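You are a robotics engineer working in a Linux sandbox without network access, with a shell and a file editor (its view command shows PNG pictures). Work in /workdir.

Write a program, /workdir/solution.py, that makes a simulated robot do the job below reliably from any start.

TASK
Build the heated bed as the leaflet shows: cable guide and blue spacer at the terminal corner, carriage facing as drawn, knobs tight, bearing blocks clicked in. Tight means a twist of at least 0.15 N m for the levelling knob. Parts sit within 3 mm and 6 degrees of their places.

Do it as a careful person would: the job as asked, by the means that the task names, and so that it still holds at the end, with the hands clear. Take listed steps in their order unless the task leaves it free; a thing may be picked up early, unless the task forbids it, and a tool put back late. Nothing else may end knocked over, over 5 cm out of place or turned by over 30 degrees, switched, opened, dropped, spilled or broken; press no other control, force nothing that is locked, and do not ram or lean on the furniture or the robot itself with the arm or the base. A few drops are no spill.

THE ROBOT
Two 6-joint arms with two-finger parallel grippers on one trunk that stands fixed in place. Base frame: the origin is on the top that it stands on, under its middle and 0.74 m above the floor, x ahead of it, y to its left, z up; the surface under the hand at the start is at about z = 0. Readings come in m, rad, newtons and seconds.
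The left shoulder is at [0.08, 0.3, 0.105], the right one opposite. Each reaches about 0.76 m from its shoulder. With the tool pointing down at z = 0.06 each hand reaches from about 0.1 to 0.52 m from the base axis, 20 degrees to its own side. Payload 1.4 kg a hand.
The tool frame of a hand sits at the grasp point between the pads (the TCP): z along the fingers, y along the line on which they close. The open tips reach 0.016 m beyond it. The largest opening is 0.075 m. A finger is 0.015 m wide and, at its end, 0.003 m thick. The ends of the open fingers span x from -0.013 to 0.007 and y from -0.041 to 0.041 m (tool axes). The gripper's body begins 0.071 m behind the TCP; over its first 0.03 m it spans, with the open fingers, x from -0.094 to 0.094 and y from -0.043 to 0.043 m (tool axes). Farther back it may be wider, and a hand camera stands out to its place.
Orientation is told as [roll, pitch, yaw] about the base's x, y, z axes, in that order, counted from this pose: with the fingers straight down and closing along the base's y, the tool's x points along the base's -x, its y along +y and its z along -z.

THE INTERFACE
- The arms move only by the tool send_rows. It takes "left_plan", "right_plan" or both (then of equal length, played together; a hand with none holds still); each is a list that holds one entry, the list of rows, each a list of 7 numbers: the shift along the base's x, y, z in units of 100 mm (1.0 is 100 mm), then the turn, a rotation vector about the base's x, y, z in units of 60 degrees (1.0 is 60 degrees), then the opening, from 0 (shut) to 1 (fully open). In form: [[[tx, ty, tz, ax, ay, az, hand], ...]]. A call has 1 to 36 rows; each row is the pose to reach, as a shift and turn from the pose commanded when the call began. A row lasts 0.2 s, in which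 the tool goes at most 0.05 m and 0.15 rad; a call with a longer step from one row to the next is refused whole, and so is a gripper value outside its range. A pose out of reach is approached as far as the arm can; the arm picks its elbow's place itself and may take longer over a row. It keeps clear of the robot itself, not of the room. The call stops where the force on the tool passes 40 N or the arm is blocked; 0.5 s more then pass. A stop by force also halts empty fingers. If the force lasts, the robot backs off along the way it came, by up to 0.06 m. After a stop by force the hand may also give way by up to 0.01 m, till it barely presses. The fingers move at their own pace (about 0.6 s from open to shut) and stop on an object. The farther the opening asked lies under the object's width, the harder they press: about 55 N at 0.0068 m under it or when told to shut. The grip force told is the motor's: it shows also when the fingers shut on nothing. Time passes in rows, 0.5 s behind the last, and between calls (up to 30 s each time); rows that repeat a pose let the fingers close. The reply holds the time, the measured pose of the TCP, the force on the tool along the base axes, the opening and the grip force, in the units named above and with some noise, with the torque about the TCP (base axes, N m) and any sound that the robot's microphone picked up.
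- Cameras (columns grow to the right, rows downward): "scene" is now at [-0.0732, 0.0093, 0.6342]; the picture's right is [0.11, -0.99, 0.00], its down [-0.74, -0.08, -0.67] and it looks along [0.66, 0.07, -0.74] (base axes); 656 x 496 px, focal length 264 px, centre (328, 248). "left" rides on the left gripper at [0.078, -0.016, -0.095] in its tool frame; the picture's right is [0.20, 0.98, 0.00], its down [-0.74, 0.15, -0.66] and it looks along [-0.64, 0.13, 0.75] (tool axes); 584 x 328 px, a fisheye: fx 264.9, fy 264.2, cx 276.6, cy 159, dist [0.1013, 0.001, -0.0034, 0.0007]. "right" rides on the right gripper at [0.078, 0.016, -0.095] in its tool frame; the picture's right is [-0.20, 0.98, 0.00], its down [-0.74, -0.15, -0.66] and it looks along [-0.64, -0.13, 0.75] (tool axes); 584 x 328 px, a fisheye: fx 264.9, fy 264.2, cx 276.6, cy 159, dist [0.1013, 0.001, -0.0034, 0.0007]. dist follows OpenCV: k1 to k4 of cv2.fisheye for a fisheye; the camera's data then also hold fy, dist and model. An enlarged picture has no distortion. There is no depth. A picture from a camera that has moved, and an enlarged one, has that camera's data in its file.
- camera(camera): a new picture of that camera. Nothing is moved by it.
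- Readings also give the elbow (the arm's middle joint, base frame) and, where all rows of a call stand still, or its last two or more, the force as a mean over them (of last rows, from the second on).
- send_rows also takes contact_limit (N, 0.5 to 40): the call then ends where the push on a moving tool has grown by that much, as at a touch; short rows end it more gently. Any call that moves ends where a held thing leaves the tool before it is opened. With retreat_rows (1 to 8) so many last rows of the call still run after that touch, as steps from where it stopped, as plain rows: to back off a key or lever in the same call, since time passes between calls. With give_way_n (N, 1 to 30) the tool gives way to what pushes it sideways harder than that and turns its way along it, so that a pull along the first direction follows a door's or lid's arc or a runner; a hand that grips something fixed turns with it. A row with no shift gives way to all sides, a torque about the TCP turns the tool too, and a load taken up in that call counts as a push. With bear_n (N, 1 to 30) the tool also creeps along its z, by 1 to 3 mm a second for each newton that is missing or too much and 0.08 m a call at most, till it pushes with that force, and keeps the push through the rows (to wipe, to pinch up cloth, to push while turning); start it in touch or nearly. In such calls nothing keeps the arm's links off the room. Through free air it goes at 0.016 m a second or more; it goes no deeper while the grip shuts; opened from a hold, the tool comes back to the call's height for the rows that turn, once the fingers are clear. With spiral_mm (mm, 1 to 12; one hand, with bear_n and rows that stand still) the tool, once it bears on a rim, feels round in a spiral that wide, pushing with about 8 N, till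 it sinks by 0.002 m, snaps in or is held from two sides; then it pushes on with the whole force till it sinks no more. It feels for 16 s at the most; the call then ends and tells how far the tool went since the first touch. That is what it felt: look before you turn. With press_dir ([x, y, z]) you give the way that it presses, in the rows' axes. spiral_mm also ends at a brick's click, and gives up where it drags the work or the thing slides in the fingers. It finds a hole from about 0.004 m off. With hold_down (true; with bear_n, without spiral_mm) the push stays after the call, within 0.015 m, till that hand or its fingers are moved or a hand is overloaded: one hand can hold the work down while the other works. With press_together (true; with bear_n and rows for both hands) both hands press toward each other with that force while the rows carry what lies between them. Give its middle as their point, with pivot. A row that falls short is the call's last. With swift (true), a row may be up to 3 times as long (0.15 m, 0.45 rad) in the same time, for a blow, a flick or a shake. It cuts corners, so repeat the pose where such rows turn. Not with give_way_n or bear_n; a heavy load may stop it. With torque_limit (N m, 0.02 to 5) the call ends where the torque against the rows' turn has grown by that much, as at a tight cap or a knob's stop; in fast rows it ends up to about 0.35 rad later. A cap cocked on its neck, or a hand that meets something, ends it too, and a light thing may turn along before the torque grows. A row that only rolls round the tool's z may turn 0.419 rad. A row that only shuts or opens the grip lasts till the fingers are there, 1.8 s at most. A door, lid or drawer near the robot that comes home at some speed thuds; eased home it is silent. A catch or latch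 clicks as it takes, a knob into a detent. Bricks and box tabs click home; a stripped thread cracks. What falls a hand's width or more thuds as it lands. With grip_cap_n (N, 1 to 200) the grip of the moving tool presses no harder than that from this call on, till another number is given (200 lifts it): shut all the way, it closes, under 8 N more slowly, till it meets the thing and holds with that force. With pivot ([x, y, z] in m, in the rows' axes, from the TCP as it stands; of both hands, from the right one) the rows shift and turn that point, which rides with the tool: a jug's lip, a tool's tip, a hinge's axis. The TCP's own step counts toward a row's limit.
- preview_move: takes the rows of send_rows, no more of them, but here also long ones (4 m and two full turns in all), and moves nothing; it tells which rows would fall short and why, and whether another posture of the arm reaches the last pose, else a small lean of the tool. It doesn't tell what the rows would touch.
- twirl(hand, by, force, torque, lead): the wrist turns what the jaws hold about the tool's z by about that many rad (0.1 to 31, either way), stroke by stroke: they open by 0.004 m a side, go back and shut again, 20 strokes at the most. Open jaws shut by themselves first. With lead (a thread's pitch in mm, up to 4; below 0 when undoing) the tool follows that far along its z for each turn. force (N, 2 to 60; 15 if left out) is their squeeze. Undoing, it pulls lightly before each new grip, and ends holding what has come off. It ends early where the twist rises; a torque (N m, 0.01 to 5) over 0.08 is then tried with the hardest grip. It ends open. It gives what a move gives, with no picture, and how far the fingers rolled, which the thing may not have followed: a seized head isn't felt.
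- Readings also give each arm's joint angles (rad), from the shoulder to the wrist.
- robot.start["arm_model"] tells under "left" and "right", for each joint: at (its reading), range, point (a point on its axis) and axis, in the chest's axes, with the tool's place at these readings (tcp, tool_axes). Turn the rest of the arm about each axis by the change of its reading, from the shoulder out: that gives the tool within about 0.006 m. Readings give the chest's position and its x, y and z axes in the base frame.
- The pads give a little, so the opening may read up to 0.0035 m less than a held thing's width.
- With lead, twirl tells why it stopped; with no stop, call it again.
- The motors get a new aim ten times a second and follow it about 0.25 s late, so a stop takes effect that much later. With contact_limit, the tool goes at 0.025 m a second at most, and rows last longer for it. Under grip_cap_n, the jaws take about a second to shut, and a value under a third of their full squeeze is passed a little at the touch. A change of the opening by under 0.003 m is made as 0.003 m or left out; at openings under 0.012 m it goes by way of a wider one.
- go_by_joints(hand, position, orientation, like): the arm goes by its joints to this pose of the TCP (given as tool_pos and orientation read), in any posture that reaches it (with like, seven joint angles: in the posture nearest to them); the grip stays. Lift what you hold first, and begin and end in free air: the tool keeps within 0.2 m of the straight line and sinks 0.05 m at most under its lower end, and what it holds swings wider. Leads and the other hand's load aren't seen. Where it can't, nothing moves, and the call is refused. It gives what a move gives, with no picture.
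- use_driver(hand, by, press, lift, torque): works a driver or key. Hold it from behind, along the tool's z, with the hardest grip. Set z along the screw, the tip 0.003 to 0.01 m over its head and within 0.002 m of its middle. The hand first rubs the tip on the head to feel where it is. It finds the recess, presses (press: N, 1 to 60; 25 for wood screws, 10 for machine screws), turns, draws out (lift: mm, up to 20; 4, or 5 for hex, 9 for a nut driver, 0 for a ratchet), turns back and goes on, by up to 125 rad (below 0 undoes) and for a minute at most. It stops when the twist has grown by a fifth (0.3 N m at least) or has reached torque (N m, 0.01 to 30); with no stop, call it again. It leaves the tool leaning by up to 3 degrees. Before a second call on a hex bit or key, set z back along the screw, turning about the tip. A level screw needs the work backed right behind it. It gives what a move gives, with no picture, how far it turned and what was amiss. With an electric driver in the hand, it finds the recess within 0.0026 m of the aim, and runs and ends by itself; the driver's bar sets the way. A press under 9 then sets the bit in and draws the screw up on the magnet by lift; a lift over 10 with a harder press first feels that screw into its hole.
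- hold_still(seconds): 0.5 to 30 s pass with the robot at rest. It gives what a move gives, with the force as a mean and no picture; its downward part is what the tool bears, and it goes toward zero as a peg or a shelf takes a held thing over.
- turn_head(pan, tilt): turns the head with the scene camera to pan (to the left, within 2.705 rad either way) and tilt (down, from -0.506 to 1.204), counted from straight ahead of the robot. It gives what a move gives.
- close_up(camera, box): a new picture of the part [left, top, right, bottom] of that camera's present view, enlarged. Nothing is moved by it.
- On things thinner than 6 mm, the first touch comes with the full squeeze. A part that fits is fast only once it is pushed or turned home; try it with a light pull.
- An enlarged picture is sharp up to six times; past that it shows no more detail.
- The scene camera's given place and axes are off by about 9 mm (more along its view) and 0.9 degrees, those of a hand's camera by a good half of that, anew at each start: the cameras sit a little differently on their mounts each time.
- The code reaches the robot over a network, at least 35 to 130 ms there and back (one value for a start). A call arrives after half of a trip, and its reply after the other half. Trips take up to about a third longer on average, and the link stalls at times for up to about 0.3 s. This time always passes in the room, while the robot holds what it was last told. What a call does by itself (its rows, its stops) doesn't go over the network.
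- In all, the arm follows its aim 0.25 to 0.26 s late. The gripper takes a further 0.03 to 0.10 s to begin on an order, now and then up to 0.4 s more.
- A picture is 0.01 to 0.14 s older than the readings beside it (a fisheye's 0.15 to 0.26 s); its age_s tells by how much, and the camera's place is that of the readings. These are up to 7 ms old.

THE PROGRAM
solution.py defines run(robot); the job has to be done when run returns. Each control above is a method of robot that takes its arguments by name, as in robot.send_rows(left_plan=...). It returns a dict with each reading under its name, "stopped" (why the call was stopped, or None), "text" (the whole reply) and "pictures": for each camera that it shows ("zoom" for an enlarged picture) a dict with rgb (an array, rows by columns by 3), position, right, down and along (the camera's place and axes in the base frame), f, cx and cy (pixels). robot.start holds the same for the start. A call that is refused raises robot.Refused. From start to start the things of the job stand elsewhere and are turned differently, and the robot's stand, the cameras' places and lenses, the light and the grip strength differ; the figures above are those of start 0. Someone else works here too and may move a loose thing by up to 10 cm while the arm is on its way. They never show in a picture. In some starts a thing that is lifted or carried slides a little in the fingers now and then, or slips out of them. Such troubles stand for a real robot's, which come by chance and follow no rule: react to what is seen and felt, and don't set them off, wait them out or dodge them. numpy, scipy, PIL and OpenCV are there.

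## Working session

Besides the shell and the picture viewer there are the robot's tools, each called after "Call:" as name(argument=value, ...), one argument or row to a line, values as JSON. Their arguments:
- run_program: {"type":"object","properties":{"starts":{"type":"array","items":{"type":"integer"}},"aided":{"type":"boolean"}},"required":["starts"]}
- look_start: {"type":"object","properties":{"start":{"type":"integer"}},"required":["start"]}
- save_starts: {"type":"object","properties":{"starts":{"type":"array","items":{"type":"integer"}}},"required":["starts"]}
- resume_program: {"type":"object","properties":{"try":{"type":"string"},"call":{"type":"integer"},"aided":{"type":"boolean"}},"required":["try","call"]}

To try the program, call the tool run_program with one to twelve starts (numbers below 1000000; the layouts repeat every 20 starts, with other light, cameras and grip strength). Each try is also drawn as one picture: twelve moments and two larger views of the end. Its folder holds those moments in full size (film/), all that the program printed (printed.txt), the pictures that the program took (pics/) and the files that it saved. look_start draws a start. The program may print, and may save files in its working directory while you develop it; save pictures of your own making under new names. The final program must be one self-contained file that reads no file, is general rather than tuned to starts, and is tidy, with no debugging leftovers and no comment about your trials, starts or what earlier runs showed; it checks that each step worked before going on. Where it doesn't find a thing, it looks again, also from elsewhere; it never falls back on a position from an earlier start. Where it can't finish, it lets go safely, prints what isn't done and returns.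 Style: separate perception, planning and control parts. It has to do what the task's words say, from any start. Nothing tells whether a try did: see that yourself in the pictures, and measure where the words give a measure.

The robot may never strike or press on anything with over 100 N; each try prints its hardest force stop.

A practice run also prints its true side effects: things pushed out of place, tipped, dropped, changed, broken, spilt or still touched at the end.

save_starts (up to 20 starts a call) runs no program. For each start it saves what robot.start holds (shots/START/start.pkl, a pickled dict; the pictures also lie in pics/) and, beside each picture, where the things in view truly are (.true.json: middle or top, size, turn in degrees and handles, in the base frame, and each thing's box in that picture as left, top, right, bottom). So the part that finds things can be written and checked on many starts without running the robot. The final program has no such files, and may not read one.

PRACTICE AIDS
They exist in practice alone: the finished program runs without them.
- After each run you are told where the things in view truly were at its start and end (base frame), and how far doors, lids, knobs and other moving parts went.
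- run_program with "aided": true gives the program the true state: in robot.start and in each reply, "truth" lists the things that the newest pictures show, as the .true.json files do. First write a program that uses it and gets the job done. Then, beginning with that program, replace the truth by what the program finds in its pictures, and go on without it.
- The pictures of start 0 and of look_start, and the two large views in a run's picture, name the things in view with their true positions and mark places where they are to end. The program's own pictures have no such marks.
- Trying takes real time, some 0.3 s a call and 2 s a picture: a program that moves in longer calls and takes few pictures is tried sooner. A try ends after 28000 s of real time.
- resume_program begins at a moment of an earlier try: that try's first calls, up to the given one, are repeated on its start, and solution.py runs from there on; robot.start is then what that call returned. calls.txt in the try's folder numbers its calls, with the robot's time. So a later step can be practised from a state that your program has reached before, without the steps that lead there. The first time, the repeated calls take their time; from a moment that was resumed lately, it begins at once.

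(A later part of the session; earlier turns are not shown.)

```bash
cd /workdir && wc -l src/*.py && cat src/70_job.py
```

```text
   235 src/00_head.py
   251 src/10_models.py
   164 src/20_fit.py
   155 src/30_find.py
   113 src/35_bench.py
   113 src/40_arm.py
   373 src/50_plan.py
   259 src/60_hand.py
   651 src/70_job.py
  2314 total


# ----------------------------------------------------------------------------
# Job
# ----------------------------------------------------------------------------

Load = namedtuple("Load", "part in_tool width leg")
# Views of the bed for calibrating: swing and reach beside the bed's middle, height, yaw and tilt of the tool.
CALIBRATION_VIEWS = ((0, -0.04, 0.13, 0, 15), (0.2, -0.08, 0.08, -60, 5), (0.05, -0.05, 0.075, -95, 0),
                     (0, -0.15, 0.09, -20, -8), (0, 0.02, 0.08, 15, 28), (-0.2, -0.08, 0.08, 65, 5),
                     (0.1, -0.1, 0.1, 30, 10), (-0.1, -0.02, 0.09, -30, 20))
HEAD_VIEWS = ((0, 1.0), (-0.6, 1.0), (0.6, 1.0), (0, 0.8))
# Views of the bench from a hand: swing toward the other arm, reach and tilt of the tool.
SEARCH_VIEWS = ((10, 0.4, 25), (-30, 0.21, 0), (10, 0.21, 0), (50, 0.21, 0), (-70, 0.21, 0), (45, 0.4, 25))
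WIDE_REACH = (30, 20, 12, 7, 4, 3)
KNOB_TRAVEL, THREAD_PITCH = 4.5 * MM, 0.8 * MM
SEATING_TWIST, FIRM_TWIST, CLICK_PUSH = 0.2, 0.3, 34
SAFE_HEIGHT = 60 * MM
ATTEMPTS = 12
# Where a part is tried over its place, in mm along and across the hand's heading.
ENTRY_PROBES = ((0, 0), (0, 0), (-1, 0), (1, 0), (0, -1), (0, 1), (-2, 0), (2, 0))


def leeway(shift, height, lean, turn):
    """Standard deviations of a guessed pose, given in mm and degrees."""
    return np.array([shift * MM, shift * MM, height * MM, lean * DEG, lean * DEG, turn * DEG])


def around(point, radius):
    return point + radius * np.vstack([np.eye(3), -np.eye(3)])


def surroundings(shape, place, margin):
    """Points that frame a close-up of a part."""
    return around(apply(place, shape.centre), min(shape.radius + margin, 0.06))


def look_alikes(shape, place):
    """The poses that a rough sight of a part may have mistaken for this one."""
    turns = {BLOCK: range(0, 180, 30), GUIDE: (0, -20, 20, 180), KNOB: (0, 10, 20)}.get(shape, [0])
    return [place @ pose(shape.centre) @ pose(yaw=turn * DEG) @ pose(-shape.centre)
            for turn in (turns if shape.upright is shape else (0, 180))]


def seat_fault(slot, seat, place):
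    """What is wrong with a part seen at a place, or None if it sits in its seat."""
    if place is None:
        return "is not seen in its place"
    error = motion_vector(invert(seat) @ place)
    if np.linalg.norm(error[:2]) > 4 * MM:
        return "sits beside its place"
    if error[2] > (KNOB_TRAVEL if slot.shape is KNOB else 0) + 3.5 * MM:
        return "sits too high"
    if lean_of(invert(seat) @ place) > 6 * DEG:
        return "sits cocked"
    if slot.shape is GUIDE and abs(error[5]) > 3 * DEG:
        return "is turned askew"
    if slot.shape is BLOCK and not slot.pressed_home:
        return "has not clicked in"
    return None


class Workplace:
    """The robot at its bench: looks at things and moves the hands through free air."""

    def __init__(self, robot):
        self.robot, self.head, self.bench = robot, Head(robot), Bench()
        self.hands = [Hand(robot, "right"), Hand(robot, "left")]
        self.planner = Planner(self.bench, [hand.arm for hand in self.hands], self.permits)

    def hand_of(self, arm):
        return next(hand for hand in self.hands if hand.arm is arm)

    def permits(self, arm, postures):
        hand = self.hand_of(arm)
        self.clear_way(hand)
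        return hand.permits(postures)

    # Moving

    def body(self, hand):
        if hand.load:
            return loaded_body(hand.arm, hand.width, hand.load.part.shape, hand.load.in_tool)
        return hand_body(hand.arm, round(max(hand.opening, hand.width), 3))

    def clear_way(self, hand=None):
        """Parks all hands but the one given."""
        for other in self.hands:
            if other is not hand and not other.parked:
                self.travel(other, self.posture(other, np.sign(other.arm.foot[1]) * 70 * DEG, 0.22, 0.15))
                other.parked = True

    def travel(self, hand, joints, **options):
        """Takes the hand to a posture on a way that clears what is known to be on the bench."""
        path = [joints]
        if self.bench.bed is not None:
            path = self.planner.route(hand.arm, hand.joints, joints, self.body(hand), hand.load and hand.load.part)
        hand.parked = False
        hand.move(path, **options)

    def posture(self, hand, swing, reach, height, yaw=0.0, tilt=10 * DEG):
        """The joint angles for a tool pose given about the arm's own axis, drawn in till it is in reach and free."""
        tools = [tool_pose(hand.arm.foot + [r * np.cos(swing), r * np.sin(swing), height], swing + yaw, tilt)
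                 for r in np.arange(max(reach, 0.19), 0.165, -0.01)]
        joints, room = hand.arm.solve(tools)
        free = room > JOINT_MARGIN
        if self.bench.bed is not None:
            obstacles = self.planner.room()
            free &= [self.body(hand).clearance(tool, obstacles) > 15 * MM for tool in tools]
        if not free.any():
            raise Trouble(f"a pose is out of the {hand.side} arm's reach")
        return joints[np.argmax(free)]

    def hover(self, hand, tool, height):
        """Comes down to a pose over the tool's, as high as asked or as the arm can."""
        self.clear_way(hand)
        heights = np.arange(height + 15 * MM, 0, -5 * MM)
        joints, room = hand.arm.solve([raised(tool, h) for h in heights])
        if room.max() <= 0.02:
            raise Trouble(f"a pose is out of the {hand.side} arm's reach")
        top = np.argmax(room > min(0.04, room.max() - 0.01))
        self.travel(hand, joints[top])
        hand.go(raised(tool, min(height, heights[top] - 8 * MM)), hold=1)

    # Seeing

    def fit(self, hand, shape, guess, pictures, leeway, reaches, blockers=()):
        """A shape's pose on the bench, fitted to pictures of the hand's camera."""
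        to_camera = invert(hand.camera)
        blockers = hand.own_solids() + placed(blockers, to_camera)
        leeway = leeway * [1, 1, 1, 1, 1, 1 if shape.period else 0.001]
        fit = fit_pose(pictures, to_camera @ guess, shape.outline, blockers, leeway, reaches)
        log("  fit", shape.name, [shot(shape.name, p, (fit.pose, shape.outline, blockers)) for p in pictures], pstr(guess), "->", pstr(hand.camera @ fit.pose), fit.support, fit.count, np.sqrt(np.diag(fit.spread))[:3] / MM)  #dbg
        keepfit(_N[0], hand, shape, to_camera @ guess, pictures, blockers, leeway, reaches)  #dbg
        return fit._replace(pose=hand.camera @ fit.pose)

    def best_fit(self, hand, shape, guesses, *arguments):
        return max((self.fit(hand, shape, guess, *arguments) for guess in guesses), key=lambda fit: fit.support)

    def load_solids(self, hand):
        return placed(hand.load.part.shape.solids, hand.tool @ hand.load.in_tool) if hand.load else []

    def see_bed(self, hand, wide, close):
        """The bed's pose as this hand sees it now."""
        def blockers(bed):
            return self.load_solids(hand) + self.bench.mounted_solids(bed)

        bed = self.bench.bed
        fit = self.fit(hand, BED, bed, [wide], leeway(8, 3, 1, 3), (24, 14, 8, 5, 3, 3), blockers(bed))
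        bed = fit.pose
        if fit.support < 0.7 or fit.count < 40:
            own = hand.own_solids() + placed(self.load_solids(hand), invert(hand.camera))
            found = find_flat(BED, wide, hand.camera, own, leeway(8, 3, 1, 4), yaw_of(self.bench.bed))
            if found and found.support > fit.support:
                bed = hand.camera @ found.pose
            elif fit.support < 0.55 or fit.count < 40:
                raise Trouble("the heated bed is not where it was")
        bed = self.fit(hand, BED, bed, [wide, close], leeway(2, 2, 0.5, 1), (5, 3, 2), blockers(bed)).pose
        self.bench.bed = levelled(bed)
        return bed

    def see_carriage(self, hand, wide):
        """The pose of the loose carriage in a hand's picture, or None."""
        fit = find_flat(CARRIAGE, wide, hand.camera, hand.own_solids(), leeway(8, 3, 1, 4))
        return fit and hand.camera @ fit.pose

    def see_parts(self, hand, wide):
        """Notes the small loose parts that a hand's picture shows, and returns them."""
        blockers = hand.own_solids() + placed(self.load_solids(hand), invert(hand.camera))
        shown = self.bench.update(wide, hand.camera, blockers)
        log("  parts", shot("parts", wide), [(p.shape.name[:2], pstr(p.pose)) for p in shown])  #dbg
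        return shown

    def find_bed(self):
        """Finds the bed with the scene camera; the first sight of it also sets that camera right."""
        self.clear_way()
        known = self.bench.bed
        for pan, tilt in HEAD_VIEWS:
            self.head.turn(pan, tilt)
            wide = self.head.wide()
            camera = self.head.camera(wide)
            rough = find_flat(BED, wide, camera, [], leeway(10, 15, 1.2, 4), None if known is None else yaw_of(known))
            if rough:
                close = self.head.zoom(wide, wide.pixels(rough.pose[:3, 3]), 2.6 * wide.size[1] / wide.f)
                riders = self.bench.mounted_solids(rough.pose)
                fit = fit_pose([close], rough.pose, BED.outline, riders, leeway(5, 10, 1, 1), (8, 5, 3, 2))
                log("bed", shot("scene", close, (fit.pose, BED.outline, riders)), pstr(camera @ fit.pose), fit.support)  #dbg
                self.bench.bed = levelled(camera @ fit.pose)
                if known is None:
                    self.head.error = invert(wide.read_pose) @ self.bench.bed @ invert(fit.pose)
                return wide
        raise Trouble("the heated bed is not to be seen")

    def survey(self, wide):
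        """Notes the leaflet and the loose parts that the scene camera shows."""
        camera = self.head.camera(wide)
        bed = placed(BED.rough[:1], invert(camera) @ self.bench.bed)
        surfaces = surface_map(wide, camera, bed)
        if self.bench.leaflet is None:
            self.bench.leaflet = find_leaflet(surfaces)
        if self.bench.missing(CARRIAGE):
            place, share = match_plan(surfaces, carriage_plan, 0.19, np.arange(0, 90, 5) * DEG)
            if share > 0.45:
                self.bench.loose.append(Part(CARRIAGE, place))
        pixels = np.argwhere(np.max([shape.colour(wide.rgb) for shape in SMALL_SHAPES], axis=0) > 0.3)
        if not self.bench.mounted:
            pixels = pixels[wide.cover(bed)[tuple(pixels.T)] == 0]
        pixels = pixels[self.bench.in_sight(camera[:3, 3], wide.ground_point(camera, pixels[:, ::-1], 0.01)), ::-1]
        for _ in range(8):
            if len(pixels) < 4:
                break
            first = pixels[np.argmin(pixels.sum(1))]
            group = pixels[(abs(pixels - first) < wide.size / 4.5).all(1)]
            middle = (group.min(0) + group.max(0)) / 2
            close = self.head.zoom(wide, middle, 2.8)
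            shown = self.bench.update(close, camera, [])  #dbg
            log("  tile", shot("tile", close), [(p.shape.name[:2], pstr(p.pose)) for p in shown])  #dbg
            #fin self.bench.update(close, camera, [])
            pixels = pixels[(abs(pixels - middle) > wide.size / 6.5).any(1)]

    def search(self):
        """Looks over the bench from one place after another, till all parts are found."""
        for pan, tilt in HEAD_VIEWS[:3]:
            if self.bench.complete():
                return
            self.clear_way()
            self.head.turn(pan, tilt)
            self.survey(self.head.wide())
        for hand, (swing, reach, tilt) in product(self.hands, SEARCH_VIEWS):
            if self.bench.complete():
                return
            self.clear_way(hand)
            swing *= -np.sign(hand.arm.foot[1]) * DEG
            self.travel(hand, self.posture(hand, swing, reach, 0.15, 0, tilt * DEG), hold=2)
            wide = hand.picture()
            self.see_parts(hand, wide)
            place = self.see_carriage(hand, wide) if self.bench.missing(CARRIAGE) else None
            if place is not None:
                self.bench.loose.append(Part(CARRIAGE, levelled(place)))

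    def calibrate(self, hand):
        """Learns how the arm and its camera differ from their readings, from views of the bed."""
        self.clear_way(hand)
        bed, views = self.bench.bed, []
        away = bed[:3, 3] - hand.arm.foot
        swing, reach = np.arctan2(away[1], away[0]), min(np.linalg.norm(away), 0.46)
        for aside, farther, height, yaw, tilt in CALIBRATION_VIEWS:
            try:
                view = self.posture(hand, swing + aside, reach + farther, height, yaw * DEG, tilt * DEG)
                self.travel(hand, view, hold=2)
            except Trouble:
                continue
            fit = self.fit(hand, BED, bed, [hand.picture()], leeway(20, 20, 3.5, 3.5), (50, 35, 20, 10, 6, 4, 3, 2))
            if fit.support > 0.75 and fit.count > 100:
                views.append((hand.joints, bed @ invert(fit.pose) @ hand.camera))
                misfits = hand.arm.calibrate(views)
                log("  misfits", misfits, hand.arm.errors[:6] / DEG, hand.arm.errors[6:9] / MM, hand.arm.errors[12:15] / MM)  #dbg
                if (misfits < 4).sum() >= 6:
                    return
        if len(views) < 4:
            raise Trouble(f"the {hand.side} hand's camera does not make out the bed")

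    def prepare(self):
        """Finds the things and calibrates both arms."""
        self.survey(self.find_bed())
        log("leaflet", self.bench.leaflet is not None and pstr(self.bench.leaflet), self.bench.complete())  #dbg
        for hand in reversed(self.hands):
            self.calibrate(hand)


class Job(Workplace):
    """The steps of the leaflet.  stance is the one being tried, which is blamed if there is trouble."""

    def __init__(self, robot):
        super().__init__(robot)
        self.stance, self.upset = None, False

    # Taking

    def measure(self, hand, part, place, wide):
        """The shape in which a part lies near a place before the hand's camera, and its fit."""
        shape = part.shape
        close = hand.picture(surroundings(shape, place, 6 * MM))
        pictures, reaches = ([wide, close], (5, 3, 3)) if shape is CARRIAGE else ([close], WIDE_REACH)
        arguments = pictures, leeway(4, 2, 0.3, 12), reaches, self.bench.beside(shape, place, part)
        fit = self.best_fit(hand, shape, look_alikes(shape, place), *arguments)
        if fit.support > 0.85:
            return shape, fit
        choices = [(fit.support + 0.1, shape, fit)]
        for lying in [lying for lying in TIPPED_SHAPES if lying.upright is shape.upright]:
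            for seen in find_small_parts(close, hand.camera, hand.own_solids(), lambda *_: place[2, 3], [[lying]]):
                fit = self.best_fit(hand, lying, look_alikes(lying, seen.pose), *arguments)
                choices.append((fit.support, lying, fit))
< truncated lines 305-384 >
...rt(hand.load.in_tool), 12 * MM)
        with suppress(Trouble):
            self.see_load(hand)
        hand.lower(raised(stance.place @ invert(hand.load.in_tool), -3 * MM), 3 * MM, 4.0)
        place, shape = hand.tool @ hand.load.in_tool, part.shape
        if lean_of(stance.place) > 45 * DEG:
            place, shape = place @ shape.rest, shape.upright
        self.bench.loose.append(Part(shape, levelled(place)))
        self.let_go(hand, apply(hand.tool @ hand.load.in_tool, part.shape.corners)[:, 2].max() + 5 * MM)

    # Mounting

    def sight(self, hand, slot, twin):
        """Measures the held part and the bed; returns the tool's pose for the part seated as its twin."""
        held = apply(hand.tool @ hand.load.in_tool, slot.shape.hull.corners)
        seat = apply(self.bench.bed, slot.seat[:3, 3])
        wide = hand.picture()
        if slot.shape is CARRIAGE:
            close = hand.picture(around(seat + 0.02 * UP, 0.06))
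            self.see_load(hand, [wide, close])
        else:
            close = hand.picture(np.vstack([held, around(seat, 0.025)]))
            self.see_load(hand, [close])
        return self.see_bed(hand, wide, close) @ twin @ invert(hand.load.in_tool)

    def is_threaded(self, hand, slot, seat):
        """Whether the held part has gone onto its stud, rather than slid or tipped in the fingers on top of it."""
        if not GRIPS[slot.shape].yields:
            return True
        self.see_load(hand)
        error = motion_vector(invert(seat) @ hand.tool @ hand.load.in_tool)
        log("  threaded", (error - np.r_[0, 0, slot.entry, 0, 0, 0]) / np.repeat([MM, DEG], 3))  #dbg
        return error[2] < slot.entry - 1.6 * MM and np.linalg.norm(error[3:5]) < 7 * DEG

    def engage(self, hand, slot, twin):
        """Lowers the held part till it has entered its slot; returns the tool's pose for the part seated."""
        goal = self.bench.bed @ twin @ invert(hand.load.in_tool)
        for _ in range(2):
            self.hover(hand, goal, slot.entry + ENTRY_GAP)
            goal = self.sight(hand, slot, twin)
            if ground_gap(goal, hand.tool) < 15 * MM:
                break
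        for aside in ENTRY_PROBES:
            hand.go(raised(goal, slot.entry + 4 * MM), hold=1)
            goal = self.sight(hand, slot, twin)
            seat = goal @ hand.load.in_tool
            points = apply(hand.load.in_tool, STUDS if slot.shape is CARRIAGE else np.zeros(3))
            aim = pose(apply(pose(yaw=tool_yaw(goal)), np.r_[aside, 0] * MM)) @ goal
            hand.centre(raised(aim, slot.entry + 2.5 * MM), 0.45 * MM, 6, points, 1.5 * MM)
            log("  centred", ((apply(aim, points) - apply(hand.tool, points)) / MM).ravel())  #dbg
            sunk = hand.lower(raised(aim, slot.entry - (2.6 if slot.shape is BLOCK else 3.2) * MM), 2 * MM)
            if sunk and self.is_threaded(hand, slot, seat):
                return goal
            log("  STALL", ((apply(aim, points) - apply(hand.tool, points)) / MM).ravel())  #dbg
            hand.rise(ENTRY_GAP)
        raise Trouble(f"the {slot.name} does not go on")

    def push_home(self, hand, slot, twin, goal):
        """Takes a part that has entered its slot down to its seat and lets go."""
        if slot.shape is BLOCK:
            slot.pressed_home = hand.press(goal, CLICK_PUSH)
            log("  pressed", slot.pressed_home, difference(goal, hand.tool) / np.repeat([MM, DEG], 3))  #dbg
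            if not slot.pressed_home and hand.tool[2, 3] - self.sight(hand, slot, twin)[2, 3] > slot.entry - MM:
                raise Trouble(f"the {slot.name} does not go into its pocket")
        else:
            seat = goal @ hand.load.in_tool
            hand.lower(raised(goal, KNOB_TRAVEL if slot.shape is KNOB else -MM), 6 * MM, play=MM)
            log("  down", difference(goal, hand.tool) / np.repeat([MM, DEG], 3))  #dbg
            if hand.tool[2, 3] - goal[2, 3] > 4 * MM and not self.is_threaded(hand, slot, seat):
                raise Trouble(f"the {slot.name} jams on its stud")
        self.bench.mounted.add(slot)
        self.let_go(hand, slot.entry + 10 * MM)

    def see_seat(self, hand, slot):
        """The poses of a slot's seat and of its part as the hand sees them; the latter is None if it isn't there."""
        shape, wide = slot.shape, hand.picture()
        close = hand.picture(surroundings(shape, self.bench.bed @ slot.seat, 15 * MM))
        bed = self.see_bed(hand, wide, close)
        seat, pictures = bed @ slot.seat, [wide, close] if shape is CARRIAGE else [close]
        blockers = placed(BED.studs + BED.raised[1:], bed) + self.bench.mounted_solids(bed, slot)
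        likely = [pose(KNOB_TRAVEL / 2 * UP, turn * DEG) for turn in (0, 10, 20)] if shape is KNOB else [np.eye(4)]
        fit = self.best_fit(hand, shape, seat @ likely, pictures, leeway(1, 2, 1, 8), WIDE_REACH[1:], blockers)
        if fit.support < 0.6:
            turns = {GUIDE: (0, -25, 25), KNOB: (0, 15)}.get(shape, [0])
            others = [pose(share * slot.entry * UP, turn * DEG) for share in (0.1, 0.55, 1) for turn in turns]
            other = self.best_fit(hand, shape, seat @ others, pictures, leeway(3, 4, 3, 12), WIDE_REACH, blockers)
            fit = other if other.support > fit.support + 0.1 else fit
        log("  seat", slot.name, motion_vector(invert(seat) @ fit.pose) / np.repeat([MM, DEG], 3), fit.support)  #dbg
        return seat, fit.pose if fit.support > 0.45 else None

    def check_seat(self, hand, slot):
        fault = seat_fault(slot, *self.see_seat(hand, slot))
        if fault:
            raise Trouble(f"the {slot.name} {fault}")

    def mend(self, slot):
        """Looks again at a slot that should be filled and sets its part right; returns False if it is empty."""
        self.stance = stance = self.planner.best_stance(self.planner.mountings(slot))
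        hand, twin = self.hand_of(stance.hold.arm), invert(self.bench.bed) @ stance.place
        hand.opening = grip_width(slot.shape, stance.hold) + LEAVING_GAP + 2 * MM
        self.hover(hand, stance.tool, slot.entry + 1.5 * ENTRY_GAP)
        seat, place = self.see_seat(hand, slot)
        if place is None or not seat_fault(slot, seat, place):
            return place is not None
        turn = invert(slot.seat) @ twin
        self.grasp(hand, Leg(Part(slot.shape, place), stance._replace(place=place @ turn), stance, slot))
        goal, height = seat @ turn @ invert(hand.load.in_tool), place[2, 3] - seat[2, 3]
        if height < slot.entry - 2 * MM and ground_gap(place, seat) < 4 * MM and lean_of(place) < 6 * DEG:
            hand.centre(goal, 0.6 * MM, 5, apply(hand.load.in_tool, slot.shape.hull.corners))
        else:
            self.bench.mounted.remove(slot)
            hand.rise(slot.entry + ENTRY_GAP - height)
            goal = self.engage(hand, slot, twin)
        self.push_home(hand, slot, twin, goal)
        self.check_seat(hand, slot)
        return True

    def fill(self, slot):
        """Fetches a part and mounts it, by way of other spots on the table if need be."""
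        if slot in self.bench.mounted:
            if self.mend(slot):
                return
            self.bench.mounted.remove(slot)
        for _ in range(6):
            self.search()
            if not self.bench.parts(slot.shape):
                # It may be in its slot after all, so the next attempt looks there first.
                self.bench.mounted.add(slot)
                raise Trouble(f"no {slot.shape.name} is to be seen")
            hand, leg = self.approach(slot)
            self.grasp(hand, leg)
            self.bench.loose.remove(leg.part)
            hand.rise(18 * MM)
            checkpoint(self, "held " + slot.name)  #dbg
            if leg.slot:
                self.stance, twin = leg.leave, invert(self.bench.bed) @ leg.leave.place
                self.push_home(hand, slot, twin, self.engage(hand, slot, twin))
                return self.check_seat(hand, slot)
            self.put_down(hand, leg.leave)
        raise Trouble(f"no hand gets the {slot.name} to its place")

    # Screwing

    def see_knob(self, hand, place):
        """The middle of the underside of a knob that sits on its stud near this place."""
        guesses = [pose(place, turn * DEG) for turn in (0, 10, 20)]
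        close = hand.picture(surroundings(KNOB, guesses[0], 11 * MM))
        fit = self.best_fit(hand, KNOB, guesses, [close], leeway(3, 2, 0.5, 12), WIDE_REACH)
        if fit.support < 0.5:
            raise Trouble("the knob is not seen on its stud")
        return fit.pose[:3, 3]

    def stroke(self, hand, tools, drift):
        """Grips a knob and turns it through the tool poses, ending shifted by drift; returns whether it got tight."""
        hand.grip(0, grip_cap_n=200)
        tools = tools.copy()
        tools[:, :3, 3] += np.linspace(hand.tool[:3, 3] - tools[0, :3, 3], drift, len(tools))
        postures, twists = hand.arm.postures(tools), []
        if hand.follow(postures[2::2], pace=2, swift=True, torque_limit=SEATING_TWIST):
            for posture in postures[np.argmin(abs(postures[:, 5] - hand.joints[5])) + 1:]:
                hand.send(hand.line(hand.aim, posture + hand.sag, 1.0))
                twists.append(hand.twist)
                if hand.twist > 2 * FIRM_TWIST or len(twists) > 2 and min(twists[-3:]) > FIRM_TWIST:
                    hand.relax()
                    return True
        return False

    def tighten(self, slot):
        """Screws a knob down, stroke by stroke, till it is tight on the carriage."""
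        place = apply(self.bench.bed, slot.seat[:3, 3]) + KNOB_TRAVEL / 2 * UP
        sweep = self.planner.sweep(slot, place)
        hand = self.hand_of(sweep.hold.arm)
        log("sweep", hand.side, len(sweep.tools), sweep.hold.tilt / DEG, sweep.merit)  #dbg
        self.stance = Stance(sweep.merit, sweep.hold, pose(place), pose(place) @ sweep.tools[0])
        hand.opening = SWEEP_OPENING
        self.hover(hand, self.stance.tool, 20 * MM)
        place = home = self.see_knob(hand, place)
        hand.centre(pose(place) @ sweep.tools[0], 2 * MM, 3)
        advance = THREAD_PITCH * len(sweep.tools) * SWEEP_STEP / (2 * np.pi)
        for _ in range(int(2.5 * KNOB_TRAVEL / advance)):
            tools = pose(place) @ sweep.tools
            hand.centre(tools[0], 2 * MM, 6, slack=2 * MM)
            log("stroke", _, place / MM, difference(tools[0], hand.tool) / np.repeat([MM, DEG], 3), truth_knob())  #dbg
            tight = self.stroke(hand, tools, np.r_[(home - place)[:2], -advance])
            hand.grip(SWEEP_OPENING)
            if tight:
                hand.rise(25 * MM)
                seat, knob = self.see_seat(hand, slot)
                if knob is None or knob[2, 3] - seat[2, 3] > 0.55 * KNOB_TRAVEL:
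                    raise Trouble(f"the {slot.name} has stuck before it is down")
                return
            back = hand.arm.postures(tools[::3])
            reached = np.argmin(abs(back[:, 5] - hand.joints[5]))
            hand.move(back[max(reached - 1, 0)::-1], hold=1, pace=3, swift=True)
            place = self.see_knob(hand, place)
        raise Trouble(f"the {slot.name} does not get tight")

    # The whole

    def install(self, slot):
        self.fill(slot)
        if slot.shape is KNOB:
            self.tighten(slot)

    def recover(self):
        """Empties the hands, lifts them and looks at what lies before them."""
        for hand in [hand for hand in self.hands if not hand.parked]:
            hand.relax()
            slot = hand.load and hand.load.leg.slot
            if slot in self.bench.mounted or not hand.holds():
                if slot:
                    self.bench.mounted.add(slot)
                hand.grip(max(hand.width + LEAVING_GAP, hand.opening))
                hand.load = None
            if hand.tips[2] < SAFE_HEIGHT:
                hand.rise(SAFE_HEIGHT - hand.tips[2])
            if hand.load:
                self.put_down(hand, self.planner.spot_for(hand.load.part, hand.load.leg.take))
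            if self.bench.bed is not None:
                self.see_parts(hand, hand.picture())

    def persist(self, action, *arguments, attempts=ATTEMPTS):
        """Tries an action several times, with a recovery after each trouble; returns whether it worked."""
        for attempt in range(attempts):
            try:
                self.stance = None
                if self.upset:
                    self.recover()
                    self.upset = False
                if attempt % 4 == 3:
                    self.survey(self.find_bed())
                action(*arguments)
                return True
            except (Trouble, self.robot.Refused, ValueError) as trouble:
                print(f"trouble: {trouble}")
                log("TROUBLE", action.__name__, trouble, "" if isinstance(trouble, Trouble) else traceback.format_exc())  #dbg
                checkpoint(self, "trouble %d" % _N[1])  #dbg
                self.upset = True
                self.planner.failed += [self.stance] * bool(self.stance)
        return False

    def build(self):
        """Goes through the leaflet's steps; returns the names of the parts that are not built in."""
        steps = self.bench.steps
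        undone = [slot for step in steps for slot in step]
        if getattr(self, "resumed", 0): undone = [slot for slot in undone if slot.name not in _DONE]  #dbg
        if getattr(self, "resumed", 0) or self.persist(self.prepare, attempts=3):  #dbg
        #fin if self.persist(self.prepare, attempts=3):
            checkpoint(self, "prepared")  #dbg
            for step in steps:
                if step[0].shape is CARRIAGE:
                    # The guide turns freely till it is clamped, and the fingers have worked beside it.
                    self.persist(self.mend, steps[0][0], attempts=3)
                for slot in sorted(step, key=lambda slot: -(self.bench.bed @ slot.seat)[1, 3]):
                    if slot not in undone: continue  #dbg
                    if not self.persist(self.install, slot):
                        return [slot.name for slot in undone]
                    undone.remove(slot)
                    _DONE.append(slot.name)  #dbg
                    checkpoint(self, slot.name)  #dbg
            undone = [slot for slot in steps[-1] if not self.persist(self.fill, slot)]
        return [slot.name for slot in undone]

    def leave(self):
        """Parks both hands; what one can't put away is set down right below it."""
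        if self.persist(self.clear_way, attempts=3):
            return
        for hand in self.hands:
            with suppress(Trouble):
                if hand.load:
                    hand.lower(raised(hand.tool, -hand.tips[2]), 5 * MM)
                    self.let_go(hand, SAFE_HEIGHT)


def run(robot):
    job = Job(robot)
    undone = job.build()
    job.leave()
    print("not done: " + ", ".join(undone) if undone else "the heated bed is built")
```

```bash
cd /workdir && sed -n 296,392p src/70_job.py
```

```text
    def examine(self, hand, part):
        """Measures a part that lies before the hand's camera; returns by how much it seems higher than it is."""
        wide = hand.picture()
        if part.shape is CARRIAGE:
            place = self.see_carriage(hand, wide)
        else:
            self.see_parts(hand, wide)
            place = part.pose if part in self.bench.loose else None
        if place is not None:
            part.shape, fit = self.measure(hand, part, place, wide)
            if fit.support > 0.6:
                part.pose = levelled(fit.pose, part.pose[2, 3])
                return fit.pose[2, 3] - part.pose[2, 3]
        self.bench.loose = [other for other in self.bench.loose if other is not part]
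        raise Trouble(f"the {part.shape.name} is not seen where it was")

    def approach(self, slot):
        """Brings a hand over a part for the slot; returns the hand and the leg as that hand sees it."""
        parts = self.bench.parts(slot.shape)
        for _ in range(5):
            leg = self.planner.leg(parts, slot)
            hand, parts, shape, self.stance = self.hand_of(leg.take.hold.arm), [leg.part], leg.part.shape, leg.take
            log("leg", slot.name, hand.side, leg.take.hold.yaw, leg.take.hold.tilt / DEG, pstr(leg.part.pose), "relay" if not leg.slot else "", pstr(leg.leave.place), leg.take.merit, leg.leave.merit)  #dbg
            hand.opening = grip_width(shape, leg.take.hold) + TAKING_GAP
            self.hover(hand, leg.take.tool, LOOK_HEIGHT)
            height = self.examine(hand, leg.part)
            leg = leg.part.shape is shape and self.planner.amended(leg)
            if leg and ground_gap(leg.take.tool, hand.tool) < 0.02 and angle_between(leg.take.tool, hand.tool) < 0.3:
                return hand, leg._replace(take=leg.take._replace(place=raised(leg.take.place, height)))
        raise Trouble(f"no settled way to take the {slot.shape.name}")

    def grasp(self, hand, leg):
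        """Comes down on the leg's part and closes the fingers on it."""
        shape, place, grip = leg.part.shape, leg.take.place, GRIPS[leg.part.shape]
        goal = place @ grasp_offset(shape, leg.take.hold)
        hand.go(raised(goal, shape.height - grip.point[2] * MM + 6 * MM))
        hand.centre(goal, 2 * MM, 3)
        if not hand.lower(raised(goal, MM), 8 * MM):
            raise Trouble(f"the fingers met something on their way to the {shape.name}")
        hand.centre(goal, MM, 3, slack=1.5 * MM)
        close = hand.picture(surroundings(shape, place, 5 * MM))
        fit = self.fit(hand, shape, place, [close], leeway(2, 1.5, 0.3, 3), (20, 10, 5, 3),
                       self.bench.beside(shape, place, leg.slot if leg.slot in self.bench.mounted else leg.part))
        if fit.support < 0.5 or ground_gap(fit.pose, place) > 4 * MM:
            raise Trouble(f"the {shape.name} has moved")
        hand.grip(0, grip_cap_n=grip.squeeze)
        narrowest = min([*grip.widths.values(), *grip.spare.values()]) * MM
        if not narrowest - 5 * MM < hand.width < grip_width(shape, leg.take.hold) + 3 * MM:
            raise Trouble(f"the fingers did not close on the {shape.name}")
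        in_tool = invert(hand.tool) @ fit.pose
        in_tool[1, 3] -= apply(in_tool, np.array(grip.point) * MM)[1]
        hand.load = Load(leg.part, in_tool, hand.width, leg)

    def see_load(self, hand, pictures=None):
        """Measures how the part lies in the fingers, in which it may have slid."""
        shape, guess = hand.load.part.shape, hand.tool @ hand.load.in_tool
        pictures = pictures or [hand.picture(surroundings(shape, guess, 5 * MM))]
        blockers = self.bench.beside(shape, guess, hand.load.leg.slot)
        fit = self.fit(hand, shape, guess, pictures, leeway(1, 0.7, 0.7, 4), (12, 6, 4, 3), blockers)
        if fit.support < 0.7:
            guesses = [raised(guess, height * MM) for height in (0, -4, 3)]
            slid = self.best_fit(hand, shape, guesses, pictures, leeway(3, 3, 5, 5), WIDE_REACH, blockers)
            fit = slid if slid.support > fit.support + 0.1 else fit
        if fit.support < 0.4:
            raise Trouble(f"the {shape.name} is not seen in the fingers")
        log("  in tool", pstr(hand.load.in_tool), "->", pstr(invert(hand.tool) @ fit.pose), motion_vector(invert(guess) @ fit.pose) / np.repeat([MM, DEG], 3))  #dbg
        hand.load = hand.load._replace(in_tool=invert(hand.tool) @ fit.pose)

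    def let_go(self, hand, height):
        hand.relax()
        hand.grip(grip_width(hand.load.part.shape, hand.load.leg.take.hold) + LEAVING_GAP)
        hand.load = None
        hand.rise(height)

    def put_down(self, hand, stance):
        """Stands the held part on the table."""
        part, self.stance = hand.load.part, stance
        self.hover(hand, stance.place @ invert(hand.load.in_tool), 12 * MM)
        with suppress(Trouble):
            self.see_load(hand)
        hand.lower(raised(stance.place @ invert(hand.load.in_tool), -3 * MM), 3 * MM, 4.0)
        place, shape = hand.tool @ hand.load.in_tool, part.shape
        if lean_of(stance.place) > 45 * DEG:
            place, shape = place @ shape.rest, shape.upright
        self.bench.loose.append(Part(shape, levelled(place)))
        self.let_go(hand, apply(hand.tool @ hand.load.in_tool, part.shape.corners)[:, 2].max() + 5 * MM)

    # Mounting

    def sight(self, hand, slot, twin):
        """Measures the held part and the bed; returns the tool's pose for the part seated as its twin."""
        held = apply(hand.tool @ hand.load.in_tool, slot.shape.hull.corners)
        seat = apply(self.bench.bed, slot.seat[:3, 3])
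        wide = hand.picture()
        if slot.shape is CARRIAGE:
            close = hand.picture(around(seat + 0.02 * UP, 0.06))
            self.see_load(hand, [wide, close])
```

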